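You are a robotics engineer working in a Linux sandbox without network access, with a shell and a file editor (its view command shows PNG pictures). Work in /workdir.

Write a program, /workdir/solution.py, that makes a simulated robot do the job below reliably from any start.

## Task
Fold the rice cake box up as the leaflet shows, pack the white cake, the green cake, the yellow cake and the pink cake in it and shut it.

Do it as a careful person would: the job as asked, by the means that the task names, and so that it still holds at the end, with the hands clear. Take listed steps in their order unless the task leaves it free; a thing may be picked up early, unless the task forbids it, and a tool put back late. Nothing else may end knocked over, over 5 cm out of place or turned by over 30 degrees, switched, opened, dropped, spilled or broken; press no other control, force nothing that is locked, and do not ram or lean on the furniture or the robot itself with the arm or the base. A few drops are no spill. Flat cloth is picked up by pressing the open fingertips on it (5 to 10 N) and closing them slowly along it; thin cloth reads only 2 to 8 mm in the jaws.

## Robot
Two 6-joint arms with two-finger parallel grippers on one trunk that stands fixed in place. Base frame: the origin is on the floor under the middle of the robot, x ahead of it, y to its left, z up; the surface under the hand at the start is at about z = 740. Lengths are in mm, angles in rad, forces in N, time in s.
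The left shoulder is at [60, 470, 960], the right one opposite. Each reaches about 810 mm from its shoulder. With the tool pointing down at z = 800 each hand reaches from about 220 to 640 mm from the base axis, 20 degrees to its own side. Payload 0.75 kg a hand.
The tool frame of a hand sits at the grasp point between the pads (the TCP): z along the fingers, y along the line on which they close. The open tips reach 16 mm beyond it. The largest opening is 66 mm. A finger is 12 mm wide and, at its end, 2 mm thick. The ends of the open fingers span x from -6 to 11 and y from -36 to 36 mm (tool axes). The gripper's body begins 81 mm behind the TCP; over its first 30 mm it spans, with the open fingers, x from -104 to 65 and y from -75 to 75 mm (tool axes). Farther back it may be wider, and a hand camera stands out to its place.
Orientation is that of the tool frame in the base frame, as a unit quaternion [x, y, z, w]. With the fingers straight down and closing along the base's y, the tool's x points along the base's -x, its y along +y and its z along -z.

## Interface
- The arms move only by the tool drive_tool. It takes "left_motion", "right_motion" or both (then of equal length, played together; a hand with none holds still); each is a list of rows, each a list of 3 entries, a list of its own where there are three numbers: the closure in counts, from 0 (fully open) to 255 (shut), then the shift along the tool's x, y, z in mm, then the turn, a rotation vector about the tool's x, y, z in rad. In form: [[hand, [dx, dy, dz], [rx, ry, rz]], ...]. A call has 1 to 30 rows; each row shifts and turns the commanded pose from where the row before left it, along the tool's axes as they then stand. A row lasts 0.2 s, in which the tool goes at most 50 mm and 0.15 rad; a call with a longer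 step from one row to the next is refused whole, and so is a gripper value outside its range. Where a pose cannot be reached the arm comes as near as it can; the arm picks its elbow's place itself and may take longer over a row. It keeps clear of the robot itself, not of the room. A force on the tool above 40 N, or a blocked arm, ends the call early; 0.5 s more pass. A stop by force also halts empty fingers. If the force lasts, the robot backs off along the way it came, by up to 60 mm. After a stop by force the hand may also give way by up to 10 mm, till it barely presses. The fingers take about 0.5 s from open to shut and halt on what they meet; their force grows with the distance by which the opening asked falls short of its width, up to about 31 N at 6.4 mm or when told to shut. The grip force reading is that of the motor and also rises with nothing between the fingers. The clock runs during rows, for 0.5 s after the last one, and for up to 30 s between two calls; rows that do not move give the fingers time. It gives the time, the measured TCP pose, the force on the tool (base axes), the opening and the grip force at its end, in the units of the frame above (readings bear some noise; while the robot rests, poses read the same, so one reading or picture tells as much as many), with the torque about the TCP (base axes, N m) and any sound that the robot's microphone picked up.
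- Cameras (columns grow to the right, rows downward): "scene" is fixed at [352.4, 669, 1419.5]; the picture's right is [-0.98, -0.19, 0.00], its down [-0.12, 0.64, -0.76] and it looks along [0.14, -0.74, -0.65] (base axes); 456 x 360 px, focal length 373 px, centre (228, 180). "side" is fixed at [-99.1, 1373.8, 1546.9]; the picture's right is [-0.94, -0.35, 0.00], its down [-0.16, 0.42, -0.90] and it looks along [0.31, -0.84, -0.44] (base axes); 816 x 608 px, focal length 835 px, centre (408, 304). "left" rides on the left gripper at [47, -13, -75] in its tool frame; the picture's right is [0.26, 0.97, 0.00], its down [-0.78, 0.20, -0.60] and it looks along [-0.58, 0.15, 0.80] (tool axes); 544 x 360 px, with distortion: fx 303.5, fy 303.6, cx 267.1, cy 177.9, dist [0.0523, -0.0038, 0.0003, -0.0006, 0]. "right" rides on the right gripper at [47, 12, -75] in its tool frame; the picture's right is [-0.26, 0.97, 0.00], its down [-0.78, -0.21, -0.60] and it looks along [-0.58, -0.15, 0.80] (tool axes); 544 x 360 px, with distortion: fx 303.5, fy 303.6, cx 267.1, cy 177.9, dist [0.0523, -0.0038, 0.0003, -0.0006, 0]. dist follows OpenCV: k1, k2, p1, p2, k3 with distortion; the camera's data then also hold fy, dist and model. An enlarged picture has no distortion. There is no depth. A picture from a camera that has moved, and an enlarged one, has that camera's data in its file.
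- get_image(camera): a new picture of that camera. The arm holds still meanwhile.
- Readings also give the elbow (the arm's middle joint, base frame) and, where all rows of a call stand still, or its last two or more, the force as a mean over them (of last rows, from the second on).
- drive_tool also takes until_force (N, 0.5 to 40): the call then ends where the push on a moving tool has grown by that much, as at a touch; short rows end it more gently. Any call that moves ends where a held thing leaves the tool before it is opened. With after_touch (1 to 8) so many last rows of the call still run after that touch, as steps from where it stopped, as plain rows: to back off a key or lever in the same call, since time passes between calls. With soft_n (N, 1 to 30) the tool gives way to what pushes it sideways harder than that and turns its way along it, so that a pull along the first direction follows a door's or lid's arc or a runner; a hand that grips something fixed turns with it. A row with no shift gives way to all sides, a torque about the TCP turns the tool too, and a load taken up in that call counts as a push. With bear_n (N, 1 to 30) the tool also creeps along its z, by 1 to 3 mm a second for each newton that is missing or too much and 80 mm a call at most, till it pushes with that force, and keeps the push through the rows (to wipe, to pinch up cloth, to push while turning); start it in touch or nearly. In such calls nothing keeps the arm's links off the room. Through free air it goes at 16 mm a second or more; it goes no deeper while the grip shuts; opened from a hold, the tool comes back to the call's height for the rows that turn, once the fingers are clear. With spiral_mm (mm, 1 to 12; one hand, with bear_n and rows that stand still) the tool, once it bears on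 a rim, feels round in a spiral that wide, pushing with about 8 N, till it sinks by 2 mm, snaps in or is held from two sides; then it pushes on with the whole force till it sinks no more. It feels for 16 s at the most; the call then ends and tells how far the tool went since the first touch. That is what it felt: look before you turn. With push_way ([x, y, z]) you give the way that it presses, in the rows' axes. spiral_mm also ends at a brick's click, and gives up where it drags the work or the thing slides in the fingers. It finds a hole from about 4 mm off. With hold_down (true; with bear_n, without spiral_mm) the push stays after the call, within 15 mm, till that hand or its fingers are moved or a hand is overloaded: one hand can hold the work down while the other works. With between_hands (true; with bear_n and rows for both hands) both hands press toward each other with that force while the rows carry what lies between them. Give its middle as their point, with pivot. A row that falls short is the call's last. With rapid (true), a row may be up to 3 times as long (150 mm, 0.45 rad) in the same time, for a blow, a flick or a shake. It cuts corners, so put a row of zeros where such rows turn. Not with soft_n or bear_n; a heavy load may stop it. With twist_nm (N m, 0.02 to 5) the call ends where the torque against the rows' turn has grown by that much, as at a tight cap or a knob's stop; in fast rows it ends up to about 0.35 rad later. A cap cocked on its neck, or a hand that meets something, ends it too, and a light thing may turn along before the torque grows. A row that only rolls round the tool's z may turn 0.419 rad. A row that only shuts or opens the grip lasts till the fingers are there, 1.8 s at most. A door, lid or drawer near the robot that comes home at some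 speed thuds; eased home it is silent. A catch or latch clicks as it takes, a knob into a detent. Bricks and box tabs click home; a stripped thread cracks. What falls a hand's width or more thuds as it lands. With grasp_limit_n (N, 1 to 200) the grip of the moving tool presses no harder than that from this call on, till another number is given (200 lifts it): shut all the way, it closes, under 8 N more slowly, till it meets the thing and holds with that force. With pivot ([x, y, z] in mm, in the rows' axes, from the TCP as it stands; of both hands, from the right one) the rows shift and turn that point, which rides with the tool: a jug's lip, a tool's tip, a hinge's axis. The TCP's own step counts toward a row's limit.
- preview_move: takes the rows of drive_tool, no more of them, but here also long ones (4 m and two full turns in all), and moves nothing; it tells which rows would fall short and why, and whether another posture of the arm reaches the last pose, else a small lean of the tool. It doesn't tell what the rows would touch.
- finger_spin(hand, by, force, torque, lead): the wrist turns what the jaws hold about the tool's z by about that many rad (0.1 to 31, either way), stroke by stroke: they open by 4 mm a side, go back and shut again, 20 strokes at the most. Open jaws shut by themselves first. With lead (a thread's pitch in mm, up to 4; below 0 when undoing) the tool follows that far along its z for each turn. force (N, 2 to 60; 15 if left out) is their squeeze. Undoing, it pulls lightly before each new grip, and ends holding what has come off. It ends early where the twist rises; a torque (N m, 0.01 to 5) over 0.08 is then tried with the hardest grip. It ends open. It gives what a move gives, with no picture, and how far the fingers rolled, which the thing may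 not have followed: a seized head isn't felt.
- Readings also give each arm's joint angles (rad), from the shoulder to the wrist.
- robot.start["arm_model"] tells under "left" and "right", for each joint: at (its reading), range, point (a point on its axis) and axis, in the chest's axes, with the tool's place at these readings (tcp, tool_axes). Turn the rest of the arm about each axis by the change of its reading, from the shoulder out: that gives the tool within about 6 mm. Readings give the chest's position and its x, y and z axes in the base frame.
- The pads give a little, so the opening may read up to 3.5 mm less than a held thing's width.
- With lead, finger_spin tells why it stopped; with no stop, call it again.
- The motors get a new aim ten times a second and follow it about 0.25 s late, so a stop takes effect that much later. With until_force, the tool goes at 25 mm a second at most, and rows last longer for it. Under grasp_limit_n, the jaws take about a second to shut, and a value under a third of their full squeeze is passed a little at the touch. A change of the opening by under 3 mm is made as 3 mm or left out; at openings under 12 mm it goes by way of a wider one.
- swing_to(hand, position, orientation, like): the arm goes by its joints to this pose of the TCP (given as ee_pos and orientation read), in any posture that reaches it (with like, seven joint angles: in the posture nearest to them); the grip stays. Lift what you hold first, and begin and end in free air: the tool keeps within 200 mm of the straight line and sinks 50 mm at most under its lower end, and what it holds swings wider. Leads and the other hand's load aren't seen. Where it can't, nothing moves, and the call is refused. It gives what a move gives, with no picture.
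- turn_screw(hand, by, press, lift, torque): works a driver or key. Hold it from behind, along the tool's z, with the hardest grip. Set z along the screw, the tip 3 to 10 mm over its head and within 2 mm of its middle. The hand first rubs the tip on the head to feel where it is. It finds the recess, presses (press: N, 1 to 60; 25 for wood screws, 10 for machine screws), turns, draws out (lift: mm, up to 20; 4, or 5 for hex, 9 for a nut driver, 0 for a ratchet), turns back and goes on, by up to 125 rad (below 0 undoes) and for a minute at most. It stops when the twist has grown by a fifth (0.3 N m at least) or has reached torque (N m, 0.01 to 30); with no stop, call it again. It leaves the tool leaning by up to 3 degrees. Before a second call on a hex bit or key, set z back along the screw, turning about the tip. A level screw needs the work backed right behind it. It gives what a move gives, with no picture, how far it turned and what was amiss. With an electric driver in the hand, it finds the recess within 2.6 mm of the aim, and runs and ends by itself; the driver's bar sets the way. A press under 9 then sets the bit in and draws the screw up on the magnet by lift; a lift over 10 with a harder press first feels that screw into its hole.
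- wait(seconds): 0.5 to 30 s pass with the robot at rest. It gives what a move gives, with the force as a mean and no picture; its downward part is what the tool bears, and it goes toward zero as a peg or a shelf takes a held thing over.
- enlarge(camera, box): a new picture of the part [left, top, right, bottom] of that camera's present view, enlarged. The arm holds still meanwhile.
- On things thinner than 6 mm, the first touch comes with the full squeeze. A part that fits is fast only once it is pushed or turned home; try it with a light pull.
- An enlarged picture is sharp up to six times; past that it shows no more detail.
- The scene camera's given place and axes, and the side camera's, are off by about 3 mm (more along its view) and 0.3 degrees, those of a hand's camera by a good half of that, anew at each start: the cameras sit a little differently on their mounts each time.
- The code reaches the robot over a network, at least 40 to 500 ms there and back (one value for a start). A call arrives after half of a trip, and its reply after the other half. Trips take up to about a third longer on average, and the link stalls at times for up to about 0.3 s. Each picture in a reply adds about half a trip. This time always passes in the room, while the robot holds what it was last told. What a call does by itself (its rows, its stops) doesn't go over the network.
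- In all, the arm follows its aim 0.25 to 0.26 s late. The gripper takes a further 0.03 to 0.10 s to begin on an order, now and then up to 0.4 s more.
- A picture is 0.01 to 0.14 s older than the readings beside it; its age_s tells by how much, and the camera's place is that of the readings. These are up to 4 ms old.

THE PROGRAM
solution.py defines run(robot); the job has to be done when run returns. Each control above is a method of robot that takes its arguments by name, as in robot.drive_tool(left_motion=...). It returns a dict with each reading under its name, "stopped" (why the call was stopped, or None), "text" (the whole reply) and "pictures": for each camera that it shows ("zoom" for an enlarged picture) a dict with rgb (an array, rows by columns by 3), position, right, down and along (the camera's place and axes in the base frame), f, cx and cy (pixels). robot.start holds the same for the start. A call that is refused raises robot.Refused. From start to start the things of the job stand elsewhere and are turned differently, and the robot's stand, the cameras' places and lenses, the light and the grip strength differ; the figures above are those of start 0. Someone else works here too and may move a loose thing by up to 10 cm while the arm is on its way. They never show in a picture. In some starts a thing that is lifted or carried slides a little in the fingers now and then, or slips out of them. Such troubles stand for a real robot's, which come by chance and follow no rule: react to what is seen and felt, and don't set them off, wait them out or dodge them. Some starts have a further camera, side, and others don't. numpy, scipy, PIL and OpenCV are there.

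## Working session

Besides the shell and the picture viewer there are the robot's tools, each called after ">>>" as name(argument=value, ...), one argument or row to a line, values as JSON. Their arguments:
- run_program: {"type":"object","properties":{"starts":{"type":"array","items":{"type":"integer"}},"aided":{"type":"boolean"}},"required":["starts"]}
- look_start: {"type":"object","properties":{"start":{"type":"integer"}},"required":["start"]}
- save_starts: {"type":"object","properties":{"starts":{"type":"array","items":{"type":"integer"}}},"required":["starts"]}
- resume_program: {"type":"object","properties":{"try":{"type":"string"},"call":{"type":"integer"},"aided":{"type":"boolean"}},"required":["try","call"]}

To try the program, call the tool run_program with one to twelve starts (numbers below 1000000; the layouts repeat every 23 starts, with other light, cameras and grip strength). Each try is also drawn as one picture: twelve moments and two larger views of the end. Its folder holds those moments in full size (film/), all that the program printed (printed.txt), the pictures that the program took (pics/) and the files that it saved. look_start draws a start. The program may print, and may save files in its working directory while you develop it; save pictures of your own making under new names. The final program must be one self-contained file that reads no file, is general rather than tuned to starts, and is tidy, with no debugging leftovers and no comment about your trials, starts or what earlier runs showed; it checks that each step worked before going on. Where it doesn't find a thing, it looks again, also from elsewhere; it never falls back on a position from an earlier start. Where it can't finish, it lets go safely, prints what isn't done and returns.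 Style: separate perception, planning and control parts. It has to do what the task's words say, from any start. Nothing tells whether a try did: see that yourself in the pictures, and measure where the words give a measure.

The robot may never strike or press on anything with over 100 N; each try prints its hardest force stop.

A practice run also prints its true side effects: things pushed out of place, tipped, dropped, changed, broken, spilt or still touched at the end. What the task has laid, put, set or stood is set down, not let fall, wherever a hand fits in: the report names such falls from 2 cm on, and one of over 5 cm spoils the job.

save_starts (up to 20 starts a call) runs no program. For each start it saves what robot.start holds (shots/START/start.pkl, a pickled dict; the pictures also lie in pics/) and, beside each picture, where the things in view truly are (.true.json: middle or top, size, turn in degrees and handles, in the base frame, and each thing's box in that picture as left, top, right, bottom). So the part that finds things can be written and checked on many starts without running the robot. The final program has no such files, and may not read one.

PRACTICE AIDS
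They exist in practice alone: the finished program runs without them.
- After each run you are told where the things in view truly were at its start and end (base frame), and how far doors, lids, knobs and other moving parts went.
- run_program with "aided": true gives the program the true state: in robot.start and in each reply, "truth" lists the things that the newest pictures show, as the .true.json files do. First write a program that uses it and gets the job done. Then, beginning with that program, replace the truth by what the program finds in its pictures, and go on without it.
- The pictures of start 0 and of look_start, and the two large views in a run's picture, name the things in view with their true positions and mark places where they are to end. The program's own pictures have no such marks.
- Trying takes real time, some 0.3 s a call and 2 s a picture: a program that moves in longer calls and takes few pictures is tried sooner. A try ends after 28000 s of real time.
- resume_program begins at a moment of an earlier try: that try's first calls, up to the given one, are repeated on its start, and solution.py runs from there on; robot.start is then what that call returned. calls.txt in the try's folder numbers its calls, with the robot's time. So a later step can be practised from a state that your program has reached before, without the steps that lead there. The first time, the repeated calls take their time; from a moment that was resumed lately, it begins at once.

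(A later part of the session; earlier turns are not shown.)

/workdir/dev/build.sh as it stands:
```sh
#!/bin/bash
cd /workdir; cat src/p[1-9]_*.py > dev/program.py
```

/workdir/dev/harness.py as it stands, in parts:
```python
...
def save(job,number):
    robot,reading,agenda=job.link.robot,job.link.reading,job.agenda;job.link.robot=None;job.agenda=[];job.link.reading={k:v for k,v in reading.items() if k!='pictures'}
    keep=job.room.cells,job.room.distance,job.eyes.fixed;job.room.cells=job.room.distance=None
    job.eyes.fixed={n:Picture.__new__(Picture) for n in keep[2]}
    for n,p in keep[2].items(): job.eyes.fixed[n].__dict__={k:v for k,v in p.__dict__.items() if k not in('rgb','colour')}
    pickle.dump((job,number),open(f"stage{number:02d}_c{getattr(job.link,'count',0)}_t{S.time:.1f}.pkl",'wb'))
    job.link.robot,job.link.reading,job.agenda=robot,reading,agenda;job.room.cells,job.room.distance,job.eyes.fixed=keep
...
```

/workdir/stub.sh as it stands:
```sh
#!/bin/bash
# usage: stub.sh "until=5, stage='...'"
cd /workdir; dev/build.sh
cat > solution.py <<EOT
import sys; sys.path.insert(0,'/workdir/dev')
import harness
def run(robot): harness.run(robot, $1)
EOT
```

View /tmp/m.png

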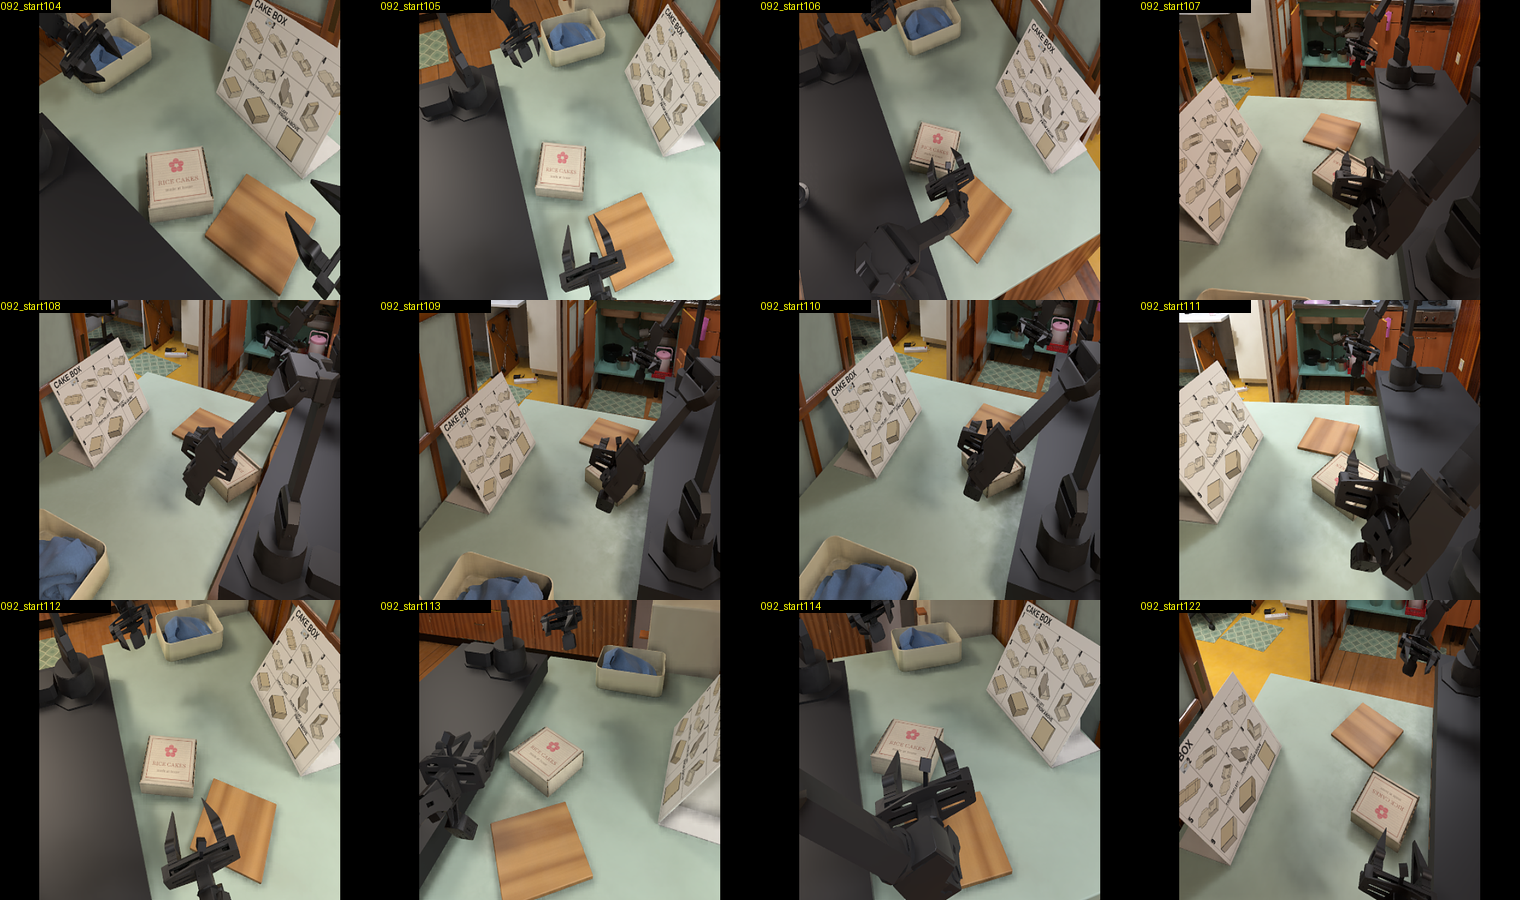

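```bash
cd /workdir; cat > dev/ends2.py <<'E'
import sys,glob,os
from PIL import Image, ImageDraw
fs=sorted(glob.glob(f'/workdir/runs/{sys.argv[1]}_start*'))
W=Image.new('RGB',(6*260,((len(fs)+2)//3)*220))
for i,d in enumerate(fs):
  for j,c in enumerate(('left','right')):
    f=max(glob.glob(d+f'/pics/*_{c}.png'),key=lambda p:int(os.path.basename(p).split('_')[0]))
    m=Image.open(f).convert('RGB').crop((170,95,370,265)).resize((260,220),Image.LANCZOS);dr=ImageDraw.Draw(m);dr.rectangle([0,0,110,12],fill='black');dr.text((1,0),os.path.basename(d)+c[0],fill='yellow')
    W.paste(m,(((i%3)*2+j)*260,(i//3)*220))
W.save('/tmp/m.png')
E
python3 dev/ends2.py 092
```

```text
(no output)
```

View /tmp/m.png

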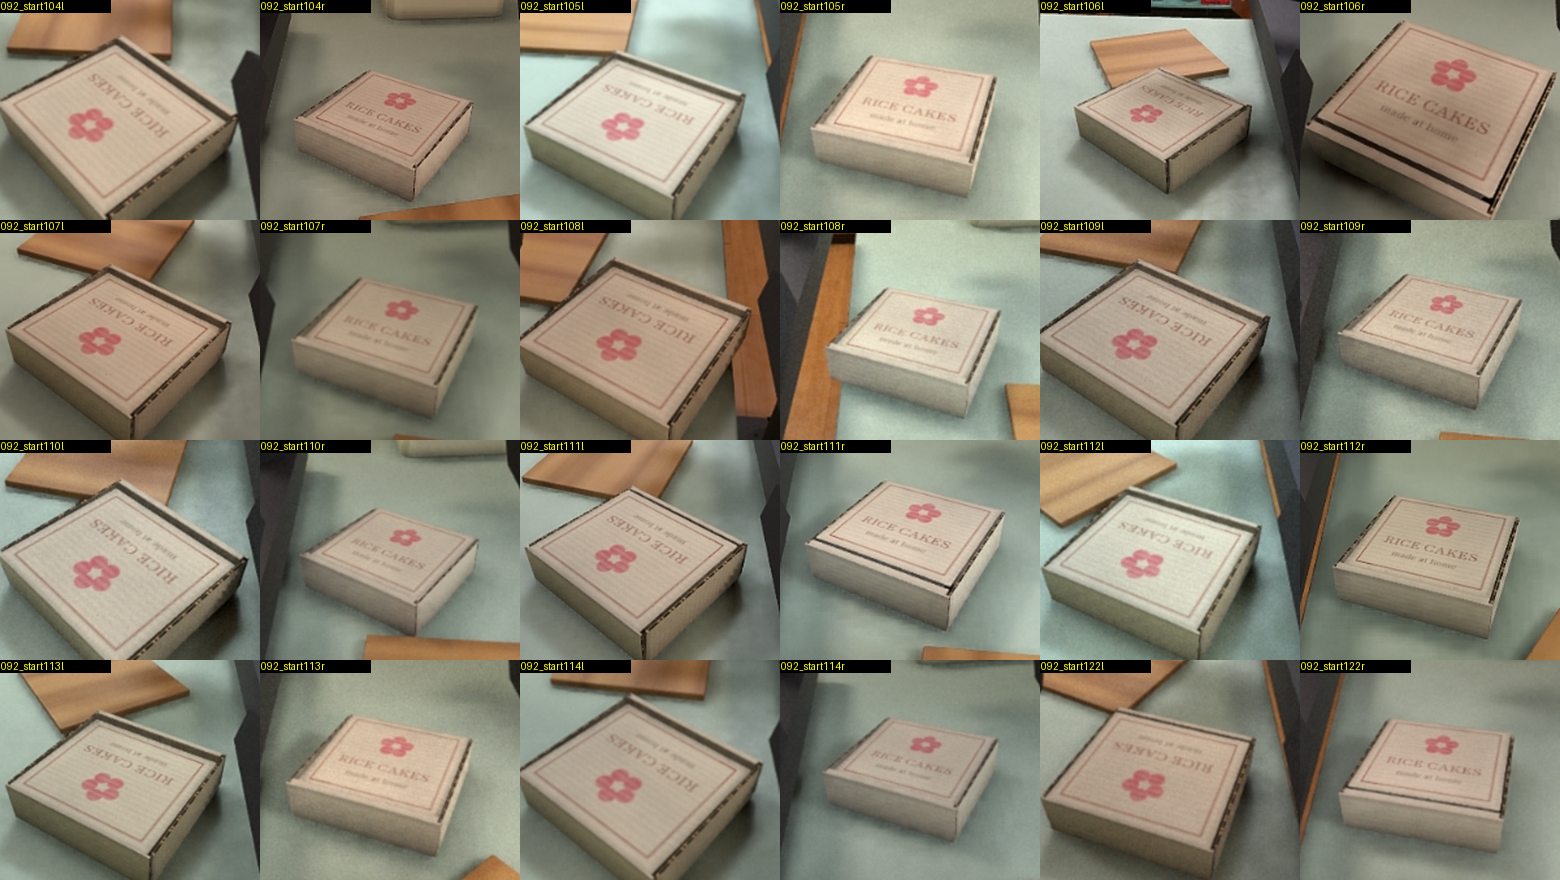

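```bash
cd /workdir
./stub.sh ""; cat solution.py; cat dev/brief.py
```

```text
import sys; sys.path.insert(0,'/workdir/dev')
import harness
def run(robot): harness.run(robot, )
import sys,re
"""short form of a log"""
for path in sys.argv[1:]:
    print('#',path); last=''
    for l in open(f'/workdir/runs/{path}/log.txt'):
        n,_,l=l.rstrip().partition(' ')
        if l.startswith('cake') and int(n)<70 or (l.startswith('look') and l.split()[1] in('lSC','rSC') and int(n)<60): continue
        if l.startswith('reach'): last=l[6:];continue
        if l.startswith('look') and last and 'Slide' not in last: continue
        if l.startswith('seated'): l=last+' '+re.sub(r'A/B.*F \[\S+ \S+ (\S+)\]',r'F\1',l[7:]);last=''
        elif l.startswith('gripped'): l=last+' '+re.sub(r'A/B.*(gap \S+).*q',r'\1',l);last=''
        elif l.startswith('look'):
            if last: l=last;last=''
            else: l=re.sub(r'look \S+ (\d+/\d+)\S*',r'  \1',l).replace('.0','')
        elif l.startswith('STOP'): l=l[:95]
        print(n,l[:190])
```

>>> run_program(
  starts=[115,116,117,118,119,120,121,123,124,125,126,145],
  aided=true,
)

```text
start 115: the program ran to its end; ended at 1298 s after 791 calls; force stops 4, the hardest at 40 N; side effects: none; picture: runs/093_start115/film.png
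truly, at the start (base frame, mm): rice cake box middle [314.0, 114.0, 741.0], turned -113.0 degrees; white cake middle [425.0, -285.0, 767.0], turned 56.0 degrees; rice cake box inside top [315.0, 113.0, 743.0], turned -113.0 degrees; green cake middle [476.0, -204.0, 767.0], turned 64.0 degrees; yellow cake middle [344.0, -234.0, 767.0], turned 52.0 degrees; pink cake middle [395.0, -153.0, 767.0], turned 60.0 degrees; rice cake box right back ear middle [367.0, -30.0, 741.0], turned to 0.0 degrees (shut 90.0, open 0.0); rice cake box back wall middle [412.0, 72.0, 741.0], turned to -0.0 degrees (shut 90.0, open 0.0); rice cake box right side middle [270.0, 12.0, 741.0], turned to 0.0 degrees (shut 90.0, open 0.0); cake board middle [410.0, -219.0, 746.0], turned 58.0 degrees; rice cake box right lid wing middle [468.0, -62.0, 741.0], turned to 0.0 degrees (shut 90.0, open 0.0); rice cake box lid middle [504.0, 32.0, 741.0], turned to 0.0 degrees (shut 90.0, open 0.0); rice cake box left back ear middle [455.0, 174.0, 741.0], turned to 0.0 degrees (shut 90.0, open 0.0); rice cake box right front ear middle [171.0, 54.0, 741.0], turned to -0.0 degrees (shut 90.0, open 0.0); rice cake box front wall middle [216.0, 156.0, 741.0], turned to -0.0 degrees (shut 90.0, open 0.0); rice cake box left side middle [357.0, 216.0, 741.0], turned to 0.0 degrees (shut 90.0, open 0.0)
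truly, at the end (base frame, mm): rice cake box middle [339.0, 59.0, 741.0], turned -26.0 degrees; white cake middle [325.0, 107.0, 758.0], turned 64.0 degrees; rice cake box inside top [340.0, 60.0, 743.0], turned -26.0 degrees; green cake middle [296.0, 51.0, 758.0], turned 154.0 degrees; yellow cake middle [384.0, 76.0, 758.0], turned -26.0 degrees; pink cake middle [357.0, 19.0, 758.0], turned 154.0 degrees; rice cake box wall top middle [305.0, -12.0, 791.0], turned to 80.2 degrees (shut 90.0, open 0.0); cake board middle [410.0, -219.0, 746.0], turned 58.0 degrees; rice cake box right front ear middle [356.0, -37.0, 766.0], turned to 89.6 degrees (shut 90.0, open 0.0); rice cake box front wall middle [303.0, -15.0, 766.0], turned to 89.5 degrees (shut 90.0, open 0.0); rice cake box lid flap middle [308.0, -4.0, 771.0], turned to 87.3 degrees (shut 90.0, open 0.0); rice cake box inner wall middle [306.0, -8.0, 768.0], turned to 98.8 degrees (shut 90.0, open 0.0); rice cake box left front ear middle [253.0, 13.0, 766.0], turned to 89.6 degrees (shut 90.0, open 0.0); rice cake box left back ear middle [320.0, 155.0, 766.0], turned to 89.4 degrees (shut 90.0, open 0.0); rice cake box lid middle [342.0, 65.0, 791.0], turned to 92.3 degrees (shut 90.0, open 0.0); rice cake box right lid wing middle [415.0, 26.0, 772.0], turned to 89.1 degrees (shut 90.0, open 0.0)
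truly, parts that move: rice cake box right back ear turns from 90 (shut) to 0 (open) degrees: 0 at the start, -16 to 161.8 on the way, 89.7 at the end; rice cake box back wall turns from 90 (shut) to 0 (open) degrees: -0 at the start, -6.5 to 90.5 on the way, 87.4 at the end; rice cake box right side turns from 90 (shut) to 0 (open) degrees: 0 at the start, 0 to 141.3 on the way, 89.5 at the end; rice cake box right lid wing turns from 90 (shut) to 0 (open) degrees: 0 at the start, 0 to 168.4 on the way, 89.1 at the end; rice cake box lid turns from 90 (shut) to 0 (open) degrees: 0 at the start, -1.8 to 92.7 on the way, 92.3 at the end; rice cake box left back ear turns from 90 (shut) to 0 (open) degrees: 0 at the start, -23.6 to 162.3 on the way, 89.4 at the end; rice cake box right front ear turns from 90 (shut) to 0 (open) degrees: -0 at the start, -13.9 to 160.6 on the way, 89.6 at the end; rice cake box front wall turns from 90 (shut) to 0 (open) degrees: -0 at the start, -0.1 to 90.5 on the way, 89.5 at the end
END

start 116: the program ran to its end; ended at 2499 s after 1309 calls; force stops 2, the hardest at 40 N; side effects: none; picture: runs/093_start116/film.png
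truly, at the start (base frame, mm): rice cake box middle [379.0, 185.0, 741.0], turned -81.0 degrees; white cake middle [490.0, -224.0, 767.0], turned 96.0 degrees; rice cake box inside top [380.0, 185.0, 743.0], turned -81.0 degrees; green cake middle [477.0, -129.0, 767.0], turned 104.0 degrees; yellow cake middle [395.0, -237.0, 767.0], turned 92.0 degrees; pink cake middle [381.0, -142.0, 767.0], turned 100.0 degrees; rice cake box right side middle [396.0, 75.0, 741.0], turned to 0.0 degrees (shut 90.0, open 0.0); rice cake box right front ear middle [290.0, 59.0, 741.0], turned to -0.0 degrees (shut 90.0, open 0.0); rice cake box front wall middle [274.0, 169.0, 741.0], turned to -0.0 degrees (shut 90.0, open 0.0); rice cake box wall top middle [246.0, 164.0, 741.0], turned to -0.0 degrees (shut 90.0, open 0.0); rice cake box inner wall middle [219.0, 160.0, 741.0], turned to -0.0 degrees (shut 90.0, open 0.0); rice cake box right back ear middle [500.0, 92.0, 741.0], turned to 0.0 degrees (shut 90.0, open 0.0); rice cake box back wall middle [484.0, 202.0, 741.0], turned to -0.0 degrees (shut 90.0, open 0.0); rice cake box left side middle [362.0, 295.0, 741.0], turned to 0.0 degrees (shut 90.0, open 0.0); rice cake box left front ear middle [255.0, 278.0, 741.0], turned to -0.0 degrees (shut 90.0, open 0.0); cake board middle [436.0, -183.0, 746.0], turned 98.0 degrees
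truly, at the end (base frame, mm): rice cake box middle [333.0, 44.0, 741.0], turned -38.0 degrees; white cake middle [358.0, 53.0, 758.0], turned 57.0 degrees; green cake middle [332.0, 109.0, 758.0], turned 144.0 degrees; yellow cake middle [348.0, 5.0, 788.0], turned 55.0 degrees; pink cake middle [336.0, -17.0, 758.0], turned 144.0 degrees; rice cake box left lid wing middle [320.0, 160.0, 855.0], turned to 90.7 degrees (shut 90.0, open 0.0); rice cake box lid flap middle [378.0, 101.0, 933.0], turned to 74.8 degrees (shut 90.0, open 0.0); rice cake box wall top middle [285.0, -18.0, 791.0], turned to 82.5 degrees (shut 90.0, open 0.0); rice cake box lid middle [396.0, 125.0, 854.0], turned to 48.9 degrees (shut 90.0, open 0.0); rice cake box front wall middle [283.0, -21.0, 766.0], turned to 89.5 degrees (shut 90.0, open 0.0); cake board middle [438.0, -192.0, 746.0], turned 100.0 degrees; rice cake box inner wall middle [287.0, -15.0, 767.0], turned to 96.6 degrees (shut 90.0, open 0.0); rice cake box right side middle [401.0, -10.0, 766.0], turned to 88.9 degrees (shut 90.0, open 0.0); rice cake box left back ear middle [334.0, 142.0, 766.0], turned to 88.6 degrees (shut 90.0, open 0.0); rice cake box right lid wing middle [449.0, 60.0, 855.0], turned to 90.3 degrees (shut 90.0, open 0.0); rice cake box left side middle [264.0, 97.0, 766.0], turned to 88.9 degrees (shut 90.0, open 0.0)
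truly, parts that move: rice cake box right side turns from 90 (shut) to 0 (open) degrees: 0 at the start, 0 to 148 on the way, 88.9 at the end; rice cake box right front ear turns from 90 (shut) to 0 (open) degrees: -0 at the start, -27 to 158.5 on the way, 89.6 at the end; rice cake box front wall turns from 90 (shut) to 0 (open) degrees: -0 at the start, -0.2 to 90.5 on the way, 89.5 at the end; rice cake box wall top turns from 90 (shut) to 0 (open) degrees: -0 at the start, -0 to 97.2 on the way, 82.5 at the end; rice cake box inner wall turns from 90 (shut) to 0 (open) degrees: -0 at the start, -0.1 to 109 on the way, 96.6 at the end; rice cake box right back ear turns from 90 (shut) to 0 (open) degrees: 0 at the start, -27.8 to 162.4 on the way, 87.9 at the end; rice cake box back wall turns from 90 (shut) to 0 (open) degrees: -0 at the start, -6.7 to 90.6 on the way, 48.9 at the end; rice cake box left side turns from 90 (shut) to 0 (open) degrees: 0 at the start, -0.2 to 148.8 on the way, 88.9 at the end
GIVEN UP at 22 the lid does not stay shut

start 117: the program ran to its end; ended at 1363 s after 818 calls; force stops 1, the hardest at 40 N; side effects: none; picture: runs/093_start117/film.png
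truly, at the start (base frame, mm): rice cake box middle [321.0, 238.0, 741.0], turned -89.0 degrees; white cake middle [445.0, -125.0, 767.0], turned 112.0 degrees; rice cake box inside top [323.0, 238.0, 743.0], turned -89.0 degrees; green cake middle [406.0, -37.0, 767.0], turned 120.0 degrees; yellow cake middle [357.0, -164.0, 767.0], turned 108.0 degrees; pink cake middle [318.0, -76.0, 767.0], turned 116.0 degrees; cake board middle [381.0, -101.0, 746.0], turned 114.0 degrees; rice cake box back wall middle [427.0, 241.0, 741.0], turned to -0.0 degrees (shut 90.0, open 0.0); rice cake box right side middle [324.0, 127.0, 741.0], turned to 0.0 degrees (shut 90.0, open 0.0); rice cake box right back ear middle [429.0, 130.0, 741.0], turned to 0.0 degrees (shut 90.0, open 0.0); rice cake box front wall middle [215.0, 236.0, 741.0], turned to -0.0 degrees (shut 90.0, open 0.0); rice cake box left side middle [318.0, 350.0, 741.0], turned to 0.0 degrees (shut 90.0, open 0.0); rice cake box left back ear middle [424.0, 352.0, 741.0], turned to 0.0 degrees (shut 90.0, open 0.0); rice cake box right front ear middle [216.0, 125.0, 741.0], turned to -0.0 degrees (shut 90.0, open 0.0); rice cake box lid middle [528.0, 243.0, 741.0], turned to 0.0 degrees (shut 90.0, open 0.0); rice cake box wall top middle [187.0, 235.0, 741.0], turned to -0.0 degrees (shut 90.0, open 0.0)
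truly, at the end (base frame, mm): rice cake box middle [325.0, 163.0, 741.0], turned -29.0 degrees; white cake middle [315.0, 214.0, 758.0], turned 62.0 degrees; rice cake box inside top [326.0, 164.0, 743.0], turned -29.0 degrees; green cake middle [281.0, 155.0, 758.0], turned 151.0 degrees; yellow cake middle [372.0, 176.0, 758.0], turned -120.0 degrees; pink cake middle [341.0, 119.0, 758.0], turned 151.0 degrees; rice cake box left back ear middle [311.0, 260.0, 766.0], turned to 89.4 degrees (shut 90.0, open 0.0); rice cake box back wall middle [365.0, 235.0, 766.0], turned to 87.4 degrees (shut 90.0, open 0.0); rice cake box left lid wing middle [256.0, 205.0, 772.0], turned to 90.8 degrees (shut 90.0, open 0.0); rice cake box left side middle [249.0, 204.0, 766.0], turned to 89.5 degrees (shut 90.0, open 0.0); rice cake box lid middle [329.0, 169.0, 791.0], turned to 92.2 degrees (shut 90.0, open 0.0); cake board middle [381.0, -101.0, 746.0], turned 114.0 degrees; rice cake box right back ear middle [415.0, 203.0, 766.0], turned to 89.4 degrees (shut 90.0, open 0.0); rice cake box wall top middle [288.0, 94.0, 791.0], turned to 79.1 degrees (shut 90.0, open 0.0); rice cake box left front ear middle [237.0, 121.0, 766.0], turned to 89.6 degrees (shut 90.0, open 0.0); rice cake box right lid wing middle [399.0, 127.0, 772.0], turned to 92.0 degrees (shut 90.0, open 0.0)
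truly, parts that move: rice cake box back wall turns from 90 (shut) to 0 (open) degrees: -0 at the start, -7.6 to 90.5 on the way, 87.4 at the end; rice cake box right side turns from 90 (shut) to 0 (open) degrees: 0 at the start, 0 to 145.2 on the way, 89.5 at the end; rice cake box right back ear turns from 90 (shut) to 0 (open) degrees: 0 at the start, -20.8 to 159.9 on the way, 89.4 at the end; rice cake box front wall turns from 90 (shut) to 0 (open) degrees: -0 at the start, -0 to 90.6 on the way, 89.5 at the end; rice cake box left side turns from 90 (shut) to 0 (open) degrees: 0 at the start, -0.2 to 148.7 on the way, 89.5 at the end; rice cake box left back ear turns from 90 (shut) to 0 (open) degrees: 0 at the start, -29.3 to 161.7 on the way, 89.4 at the end; rice cake box right front ear turns from 90 (shut) to 0 (open) degrees: -0 at the start, -19.3 to 157.3 on the way, 89.6 at the end; rice cake box lid turns from 90 (shut) to 0 (open) degrees: 0 at the start, -1.8 to 92.8 on the way, 92.2 at the end
END

start 118: the program ran to its end; ended at 1547 s after 867 calls; force stops 1, the hardest at 40 N; side effects: none; picture: runs/093_start118/film.png
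truly, at the start (base frame, mm): rice cake box middle [291.0, 102.0, 741.0], turned -108.0 degrees; white cake middle [434.0, -360.0, 767.0], turned 62.0 degrees; rice cake box inside top [292.0, 102.0, 743.0], turned -108.0 degrees; green cake middle [477.0, -274.0, 767.0], turned 70.0 degrees; yellow cake middle [348.0, -318.0, 767.0], turned 58.0 degrees; pink cake middle [390.0, -232.0, 767.0], turned 66.0 degrees; rice cake box right back ear middle [356.0, -36.0, 741.0], turned to 0.0 degrees (shut 90.0, open 0.0); rice cake box back wall middle [391.0, 69.0, 741.0], turned to -0.0 degrees (shut 90.0, open 0.0); rice cake box right side middle [256.0, -3.0, 741.0], turned to 0.0 degrees (shut 90.0, open 0.0); rice cake box right lid wing middle [459.0, -59.0, 741.0], turned to 0.0 degrees (shut 90.0, open 0.0); rice cake box lid middle [487.0, 37.0, 741.0], turned to 0.0 degrees (shut 90.0, open 0.0); rice cake box left back ear middle [426.0, 175.0, 741.0], turned to 0.0 degrees (shut 90.0, open 0.0); rice cake box left side middle [325.0, 208.0, 741.0], turned to 0.0 degrees (shut 90.0, open 0.0); rice cake box right front ear middle [154.0, 30.0, 741.0], turned to -0.0 degrees (shut 90.0, open 0.0); rice cake box front wall middle [190.0, 135.0, 741.0], turned to -0.0 degrees (shut 90.0, open 0.0); rice cake box left lid wing middle [522.0, 132.0, 741.0], turned to 0.0 degrees (shut 90.0, open 0.0)
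truly, at the end (base frame, mm): rice cake box middle [315.0, -31.0, 741.0], turned -24.0 degrees; white cake middle [298.0, 18.0, 758.0], turned 157.0 degrees; rice cake box inside top [316.0, -29.0, 743.0], turned -24.0 degrees; green cake middle [273.0, -40.0, 758.0], turned 155.0 degrees; yellow cake middle [359.0, -11.0, 758.0], turned -24.0 degrees; pink cake middle [334.0, -71.0, 758.0], turned 68.0 degrees; rice cake box wall top middle [283.0, -103.0, 791.0], turned to 81.4 degrees (shut 90.0, open 0.0); rice cake box right front ear middle [336.0, -126.0, 766.0], turned to 89.6 degrees (shut 90.0, open 0.0); rice cake box front wall middle [282.0, -106.0, 766.0], turned to 89.5 degrees (shut 90.0, open 0.0); rice cake box inner wall middle [285.0, -99.0, 767.0], turned to 97.7 degrees (shut 90.0, open 0.0); rice cake box lid flap middle [286.0, -96.0, 764.0], turned to 87.4 degrees (shut 90.0, open 0.0); rice cake box left front ear middle [231.0, -79.0, 766.0], turned to 89.6 degrees (shut 90.0, open 0.0); rice cake box lid middle [317.0, -26.0, 787.0], turned to 92.7 degrees (shut 90.0, open 0.0); rice cake box right lid wing middle [391.0, -62.0, 768.0], turned to 89.5 degrees (shut 90.0, open 0.0); rice cake box right side middle [394.0, -66.0, 766.0], turned to 89.5 degrees (shut 90.0, open 0.0); cake board middle [402.0, -307.0, 746.0], turned 70.0 degrees
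truly, parts that move: rice cake box right back ear turns from 90 (shut) to 0 (open) degrees: 0 at the start, -20.8 to 158.2 on the way, 89.6 at the end; rice cake box back wall turns from 90 (shut) to 0 (open) degrees: -0 at the start, -6.3 to 90.6 on the way, 89.7 at the end; rice cake box right side turns from 90 (shut) to 0 (open) degrees: 0 at the start, -0.2 to 143.5 on the way, 89.5 at the end; rice cake box right lid wing turns from 90 (shut) to 0 (open) degrees: 0 at the start, 0 to 168.9 on the way, 89.5 at the end; rice cake box lid turns from 90 (shut) to 0 (open) degrees: 0 at the start, -1.8 to 92.8 on the way, 92.7 at the end; rice cake box left back ear turns from 90 (shut) to 0 (open) degrees: 0 at the start, -22.6 to 161.1 on the way, 89.7 at the end; rice cake box left side turns from 90 (shut) to 0 (open) degrees: 0 at the start, -0.3 to 146 on the way, 89.4 at the end; rice cake box right front ear turns from 90 (shut) to 0 (open) degrees: -0 at the start, -19.8 to 154.5 on the way, 89.6 at the end
END

start 119: the program ran to its end; ended at 1269 s after 803 calls; force stops 1, the hardest at 40 N; side effects: none; picture: runs/093_start119/film.png
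truly, at the start (base frame, mm): rice cake box middle [440.0, 220.0, 741.0], turned -33.0 degrees; white cake middle [457.0, -176.0, 767.0], turned 87.0 degrees; rice cake box inside top [441.0, 222.0, 743.0], turned -33.0 degrees; green cake middle [458.0, -80.0, 767.0], turned 95.0 degrees; yellow cake middle [361.0, -175.0, 767.0], turned 83.0 degrees; pink cake middle [362.0, -79.0, 767.0], turned 91.0 degrees; cake board middle [410.0, -128.0, 746.0], turned 89.0 degrees; rice cake box wall top middle [367.0, 108.0, 741.0], turned to -0.0 degrees (shut 90.0, open 0.0); rice cake box front wall middle [382.0, 131.0, 741.0], turned to -0.0 degrees (shut 90.0, open 0.0); rice cake box inner wall middle [352.0, 85.0, 741.0], turned to -0.0 degrees (shut 90.0, open 0.0); rice cake box left front ear middle [288.0, 191.0, 741.0], turned to -0.0 degrees (shut 90.0, open 0.0); rice cake box left side middle [347.0, 281.0, 741.0], turned to 0.0 degrees (shut 90.0, open 0.0); rice cake box right front ear middle [475.0, 70.0, 741.0], turned to -0.0 degrees (shut 90.0, open 0.0); rice cake box right side middle [533.0, 160.0, 741.0], turned to 0.0 degrees (shut 90.0, open 0.0); rice cake box back wall middle [498.0, 310.0, 741.0], turned to -0.0 degrees (shut 90.0, open 0.0); rice cake box left back ear middle [405.0, 369.0, 741.0], turned to 0.0 degrees (shut 90.0, open 0.0)
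truly, at the end (base frame, mm): rice cake box middle [337.0, 158.0, 741.0], turned -34.0 degrees; white cake middle [328.0, 209.0, 758.0], turned -124.0 degrees; rice cake box inside top [338.0, 160.0, 743.0], turned -34.0 degrees; green cake middle [292.0, 154.0, 758.0], turned 146.0 degrees; yellow cake middle [389.0, 174.0, 758.0], turned -34.0 degrees; pink cake middle [352.0, 120.0, 758.0], turned 57.0 degrees; rice cake box left back ear middle [332.0, 256.0, 766.0], turned to 89.4 degrees (shut 90.0, open 0.0); rice cake box left lid wing middle [272.0, 207.0, 772.0], turned to 92.9 degrees (shut 90.0, open 0.0); rice cake box left side middle [265.0, 206.0, 766.0], turned to 89.8 degrees (shut 90.0, open 0.0); rice cake box back wall middle [383.0, 227.0, 766.0], turned to 87.4 degrees (shut 90.0, open 0.0); rice cake box lid middle [341.0, 164.0, 791.0], turned to 92.2 degrees (shut 90.0, open 0.0); cake board middle [410.0, -128.0, 746.0], turned 89.0 degrees; rice cake box right back ear middle [430.0, 191.0, 766.0], turned to 89.4 degrees (shut 90.0, open 0.0); rice cake box left front ear middle [246.0, 125.0, 766.0], turned to 89.6 degrees (shut 90.0, open 0.0); rice cake box wall top middle [294.0, 93.0, 791.0], turned to 79.6 degrees (shut 90.0, open 0.0); rice cake box lid flap middle [298.0, 100.0, 771.0], turned to 87.4 degrees (shut 90.0, open 0.0)
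truly, parts that move: rice cake box wall top turns from 90 (shut) to 0 (open) degrees: -0 at the start, -0 to 97.4 on the way, 79.6 at the end; rice cake box front wall turns from 90 (shut) to 0 (open) degrees: -0 at the start, -0 to 90.5 on the way, 89.5 at the end; rice cake box inner wall turns from 90 (shut) to 0 (open) degrees: -0 at the start, -0.1 to 109.3 on the way, 99.4 at the end; rice cake box left front ear turns from 90 (shut) to 0 (open) degrees: -0 at the start, -26.5 to 156.8 on the way, 89.6 at the end; rice cake box left side turns from 90 (shut) to 0 (open) degrees: 0 at the start, -0.2 to 148 on the way, 89.8 at the end; rice cake box right front ear turns from 90 (shut) to 0 (open) degrees: -0 at the start, -26.3 to 160.9 on the way, 89.6 at the end; rice cake box right side turns from 90 (shut) to 0 (open) degrees: 0 at the start, 0 to 145.9 on the way, 89.5 at the end; rice cake box back wall turns from 90 (shut) to 0 (open) degrees: -0 at the start, -6.5 to 90.5 on the way, 87.4 at the end
END

start 120: the program ran to its end; ended at 1271 s after 771 calls; force stops 1, the hardest at 40 N; side effects: none; picture: runs/093_start120/film.png
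truly, at the start (base frame, mm): rice cake box middle [356.0, 286.0, 741.0], turned -67.0 degrees; white cake middle [457.0, -85.0, 767.0], turned -157.0 degrees; rice cake box inside top [358.0, 287.0, 743.0], turned -67.0 degrees; green cake middle [369.0, -125.0, 767.0], turned -149.0 degrees; yellow cake middle [497.0, -173.0, 767.0], turned -161.0 degrees; pink cake middle [409.0, -212.0, 767.0], turned -153.0 degrees; cake board middle [433.0, -149.0, 746.0], turned -155.0 degrees; rice cake box right front ear middle [300.0, 142.0, 741.0], turned to -0.0 degrees (shut 90.0, open 0.0); rice cake box inner wall middle [207.0, 224.0, 741.0], turned to 0.0 degrees (shut 90.0, open 0.0); rice cake box wall top middle [232.0, 234.0, 741.0], turned to -0.0 degrees (shut 90.0, open 0.0); rice cake box front wall middle [258.0, 245.0, 741.0], turned to -0.0 degrees (shut 90.0, open 0.0); rice cake box right side middle [399.0, 184.0, 741.0], turned to 0.0 degrees (shut 90.0, open 0.0); rice cake box left front ear middle [214.0, 347.0, 741.0], turned to -0.0 degrees (shut 90.0, open 0.0); rice cake box right back ear middle [497.0, 225.0, 741.0], turned to 0.0 degrees (shut 90.0, open 0.0); rice cake box left side middle [313.0, 389.0, 741.0], turned to 0.0 degrees (shut 90.0, open 0.0); rice cake box back wall middle [454.0, 328.0, 741.0], turned to -0.0 degrees (shut 90.0, open 0.0)
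truly, at the end (base frame, mm): rice cake box middle [325.0, 117.0, 741.0], turned -27.0 degrees; white cake middle [311.0, 167.0, 758.0], turned 154.0 degrees; rice cake box inside top [325.0, 118.0, 743.0], turned -27.0 degrees; green cake middle [279.0, 110.0, 758.0], turned 153.0 degrees; yellow cake middle [370.0, 132.0, 758.0], turned -28.0 degrees; pink cake middle [344.0, 76.0, 758.0], turned -27.0 degrees; rice cake box left back ear middle [307.0, 213.0, 766.0], turned to 89.7 degrees (shut 90.0, open 0.0); rice cake box back wall middle [361.0, 190.0, 766.0], turned to 90.1 degrees (shut 90.0, open 0.0); cake board middle [433.0, -149.0, 746.0], turned -155.0 degrees; rice cake box left lid wing middle [252.0, 157.0, 768.0], turned to 87.9 degrees (shut 90.0, open 0.0); rice cake box left side middle [247.0, 156.0, 766.0], turned to 90.0 degrees (shut 90.0, open 0.0); rice cake box lid middle [327.0, 121.0, 787.0], turned to 92.4 degrees (shut 90.0, open 0.0); rice cake box wall top middle [289.0, 47.0, 791.0], turned to 79.2 degrees (shut 90.0, open 0.0); rice cake box right front ear middle [340.0, 21.0, 766.0], turned to 89.6 degrees (shut 90.0, open 0.0); rice cake box right back ear middle [413.0, 160.0, 766.0], turned to 90.0 degrees (shut 90.0, open 0.0); rice cake box front wall middle [288.0, 44.0, 766.0], turned to 89.5 degrees (shut 90.0, open 0.0)
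truly, parts that move: rice cake box right front ear turns from 90 (shut) to 0 (open) degrees: -0 at the start, -23.8 to 161 on the way, 89.6 at the end; rice cake box inner wall turns from 90 (shut) to 0 (open) degrees: 0 at the start, 0 to 108.8 on the way, 99.8 at the end; rice cake box wall top turns from 90 (shut) to 0 (open) degrees: -0 at the start, -0 to 98.3 on the way, 79.2 at the end; rice cake box front wall turns from 90 (shut) to 0 (open) degrees: -0 at the start, -0 to 90.5 on the way, 89.5 at the end; rice cake box right side turns from 90 (shut) to 0 (open) degrees: 0 at the start, 0 to 146.5 on the way, 89.5 at the end; rice cake box left front ear turns from 90 (shut) to 0 (open) degrees: -0 at the start, -54.2 to 157.2 on the way, 89.6 at the end; rice cake box right back ear turns from 90 (shut) to 0 (open) degrees: 0 at the start, -25.1 to 160.5 on the way, 90 at the end; rice cake box left side turns from 90 (shut) to 0 (open) degrees: 0 at the start, -0.2 to 153.5 on the way, 90 at the end
END

start 121: the program ran to its end; ended at 1472 s after 865 calls; force stops 2, the hardest at 40 N; side effects: none; picture: runs/093_start121/film.png
truly, at the start (base frame, mm): rice cake box middle [338.0, 238.0, 741.0], turned -94.0 degrees; white cake middle [473.0, -109.0, 767.0], turned 137.0 degrees; rice cake box inside top [340.0, 238.0, 743.0], turned -94.0 degrees; green cake middle [400.0, -46.0, 767.0], turned 145.0 degrees; yellow cake middle [410.0, -182.0, 767.0], turned 133.0 degrees; pink cake middle [338.0, -119.0, 767.0], turned 141.0 degrees; rice cake box right side middle [330.0, 127.0, 741.0], turned to 0.0 degrees (shut 90.0, open 0.0); cake board middle [405.0, -114.0, 746.0], turned 139.0 degrees; rice cake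 box right front ear middle [223.0, 135.0, 741.0], turned to -0.0 degrees (shut 90.0, open 0.0); rice cake box right back ear middle [435.0, 120.0, 741.0], turned to 0.0 degrees (shut 90.0, open 0.0); rice cake box front wall middle [232.0, 245.0, 741.0], turned to -0.0 degrees (shut 90.0, open 0.0); rice cake box back wall middle [444.0, 230.0, 741.0], turned to -0.0 degrees (shut 90.0, open 0.0); rice cake box wall top middle [204.0, 247.0, 741.0], turned to -0.0 degrees (shut 90.0, open 0.0); rice cake box inner wall middle [177.0, 249.0, 741.0], turned to 0.0 degrees (shut 90.0, open 0.0); rice cake box left side middle [346.0, 349.0, 741.0], turned to 0.0 degrees (shut 90.0, open 0.0); rice cake box right lid wing middle [541.0, 122.0, 741.0], turned to 0.0 degrees (shut 90.0, open 0.0)
truly, at the end (base frame, mm): rice cake box middle [328.0, 148.0, 741.0], turned -39.0 degrees; white cake middle [326.0, 200.0, 758.0], turned 52.0 degrees; rice cake box inside top [329.0, 149.0, 743.0], turned -39.0 degrees; green cake middle [287.0, 152.0, 758.0], turned 140.0 degrees; yellow cake middle [381.0, 158.0, 758.0], turned 49.0 degrees; pink cake middle [335.0, 104.0, 758.0], turned -129.0 degrees; rice cake box left back ear middle [332.0, 246.0, 766.0], turned to 89.6 degrees (shut 90.0, open 0.0); rice cake box left lid wing middle [266.0, 202.0, 768.0], turned to 87.9 degrees (shut 90.0, open 0.0); rice cake box left side middle [261.0, 203.0, 766.0], turned to 89.5 degrees (shut 90.0, open 0.0); rice cake box back wall middle [380.0, 211.0, 766.0], turned to 89.8 degrees (shut 90.0, open 0.0); rice cake box lid middle [331.0, 152.0, 787.0], turned to 92.7 degrees (shut 90.0, open 0.0); cake board middle [405.0, -114.0, 746.0], turned 139.0 degrees; rice cake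 box right back ear middle [423.0, 171.0, 766.0], turned to 89.6 degrees (shut 90.0, open 0.0); rice cake box left front ear middle [234.0, 124.0, 766.0], turned to 89.6 degrees (shut 90.0, open 0.0); rice cake box wall top middle [278.0, 87.0, 791.0], turned to 80.5 degrees (shut 90.0, open 0.0); rice cake box right front ear middle [322.0, 51.0, 766.0], turned to 89.6 degrees (shut 90.0, open 0.0)
truly, parts that move: rice cake box right side turns from 90 (shut) to 0 (open) degrees: 0 at the start, 0 to 144.6 on the way, 89.5 at the end; rice cake box right front ear turns from 90 (shut) to 0 (open) degrees: -0 at the start, -17.4 to 154.2 on the way, 89.6 at the end; rice cake box right back ear turns from 90 (shut) to 0 (open) degrees: 0 at the start, -18.8 to 161.7 on the way, 89.6 at the end; rice cake box front wall turns from 90 (shut) to 0 (open) degrees: -0 at the start, -0.1 to 90.5 on the way, 89.5 at the end; rice cake box back wall turns from 90 (shut) to 0 (open) degrees: -0 at the start, -9.6 to 90.6 on the way, 89.8 at the end; rice cake box wall top turns from 90 (shut) to 0 (open) degrees: -0 at the start, -0.1 to 97 on the way, 80.5 at the end; rice cake box inner wall turns from 90 (shut) to 0 (open) degrees: 0 at the start, -0.1 to 109.1 on the way, 98.5 at the end; rice cake box left side turns from 90 (shut) to 0 (open) degrees: 0 at the start, -0.2 to 148.8 on the way, 89.5 at the end
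END

start 123: the program ran to its end; ended at 1409 s after 825 calls; force stops 2, the hardest at 40 N; side effects: none; picture: runs/093_start123/film.png
truly, at the start (base frame, mm): rice cake box middle [327.0, 133.0, 741.0], turned -112.0 degrees; white cake middle [409.0, -184.0, 767.0], turned 163.0 degrees; rice cake box inside top [328.0, 132.0, 743.0], turned -112.0 degrees; green cake middle [316.0, -160.0, 767.0], turned 171.0 degrees; yellow cake middle [385.0, -277.0, 767.0], turned 159.0 degrees; pink cake middle [292.0, -253.0, 767.0], turned 167.0 degrees; rice cake box right side middle [285.0, 30.0, 741.0], turned to 0.0 degrees (shut 90.0, open 0.0); rice cake box right back ear middle [383.0, -10.0, 741.0], turned to 0.0 degrees (shut 90.0, open 0.0); rice cake box back wall middle [425.0, 93.0, 741.0], turned to -0.0 degrees (shut 90.0, open 0.0); rice cake box right front ear middle [185.0, 71.0, 741.0], turned to -0.0 degrees (shut 90.0, open 0.0); rice cake box front wall middle [228.0, 173.0, 741.0], turned to -0.0 degrees (shut 90.0, open 0.0); rice cake box right lid wing middle [484.0, -40.0, 741.0], turned to 0.0 degrees (shut 90.0, open 0.0); rice cake box lid middle [519.0, 55.0, 741.0], turned to 0.0 degrees (shut 90.0, open 0.0); rice cake box left side middle [369.0, 236.0, 741.0], turned to 0.0 degrees (shut 90.0, open 0.0); rice cake box left back ear middle [467.0, 196.0, 741.0], turned to 0.0 degrees (shut 90.0, open 0.0); rice cake box wall top middle [203.0, 183.0, 741.0], turned to -0.0 degrees (shut 90.0, open 0.0)
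truly, at the end (base frame, mm): rice cake box middle [329.0, 82.0, 741.0], turned -23.0 degrees; white cake middle [313.0, 132.0, 758.0], turned -23.0 degrees; rice cake box inside top [330.0, 84.0, 743.0], turned -23.0 degrees; green cake middle [288.0, 76.0, 758.0], turned -23.0 degrees; yellow cake middle [375.0, 102.0, 758.0], turned -113.0 degrees; pink cake middle [350.0, 45.0, 758.0], turned 69.0 degrees; cake board middle [351.0, -219.0, 746.0], turned 165.0 degrees; rice cake box wall top middle [298.0, 10.0, 791.0], turned to 81.3 degrees (shut 90.0, open 0.0); rice cake box right front ear middle [351.0, -12.0, 766.0], turned to 89.6 degrees (shut 90.0, open 0.0); rice cake box front wall middle [297.0, 7.0, 766.0], turned to 89.5 degrees (shut 90.0, open 0.0); rice cake box left back ear middle [306.0, 178.0, 766.0], turned to 89.4 degrees (shut 90.0, open 0.0); rice cake box lid flap middle [302.0, 18.0, 772.0], turned to 87.7 degrees (shut 90.0, open 0.0); rice cake box inner wall middle [300.0, 14.0, 767.0], turned to 97.7 degrees (shut 90.0, open 0.0); rice cake box back wall middle [362.0, 159.0, 766.0], turned to 87.4 degrees (shut 90.0, open 0.0); rice cake box left front ear middle [246.0, 33.0, 766.0], turned to 89.6 degrees (shut 90.0, open 0.0); rice cake box left lid wing middle [256.0, 118.0, 773.0], turned to 92.2 degrees (shut 90.0, open 0.0)
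truly, parts that move: rice cake box right side turns from 90 (shut) to 0 (open) degrees: 0 at the start, -0.3 to 143.9 on the way, 89.5 at the end; rice cake box right back ear turns from 90 (shut) to 0 (open) degrees: 0 at the start, -17.3 to 162.5 on the way, 89.8 at the end; rice cake box back wall turns from 90 (shut) to 0 (open) degrees: -0 at the start, -7.2 to 90.5 on the way, 87.4 at the end; rice cake box right front ear turns from 90 (shut) to 0 (open) degrees: -0 at the start, -16 to 153.9 on the way, 89.6 at the end; rice cake box front wall turns from 90 (shut) to 0 (open) degrees: -0 at the start, -0.1 to 90.5 on the way, 89.5 at the end; rice cake box right lid wing turns from 90 (shut) to 0 (open) degrees: 0 at the start, 0 to 169.3 on the way, 91 at the end; rice cake box lid turns from 90 (shut) to 0 (open) degrees: 0 at the start, -1.8 to 92.7 on the way, 91.9 at the end; rice cake box left side turns from 90 (shut) to 0 (open) degrees: 0 at the start, -0.2 to 148.8 on the way, 89.8 at the end
END

start 124: the program ran to its end; ended at 1635 s after 787 calls; force stops 0; side effects: none; picture: runs/093_start124/film.png
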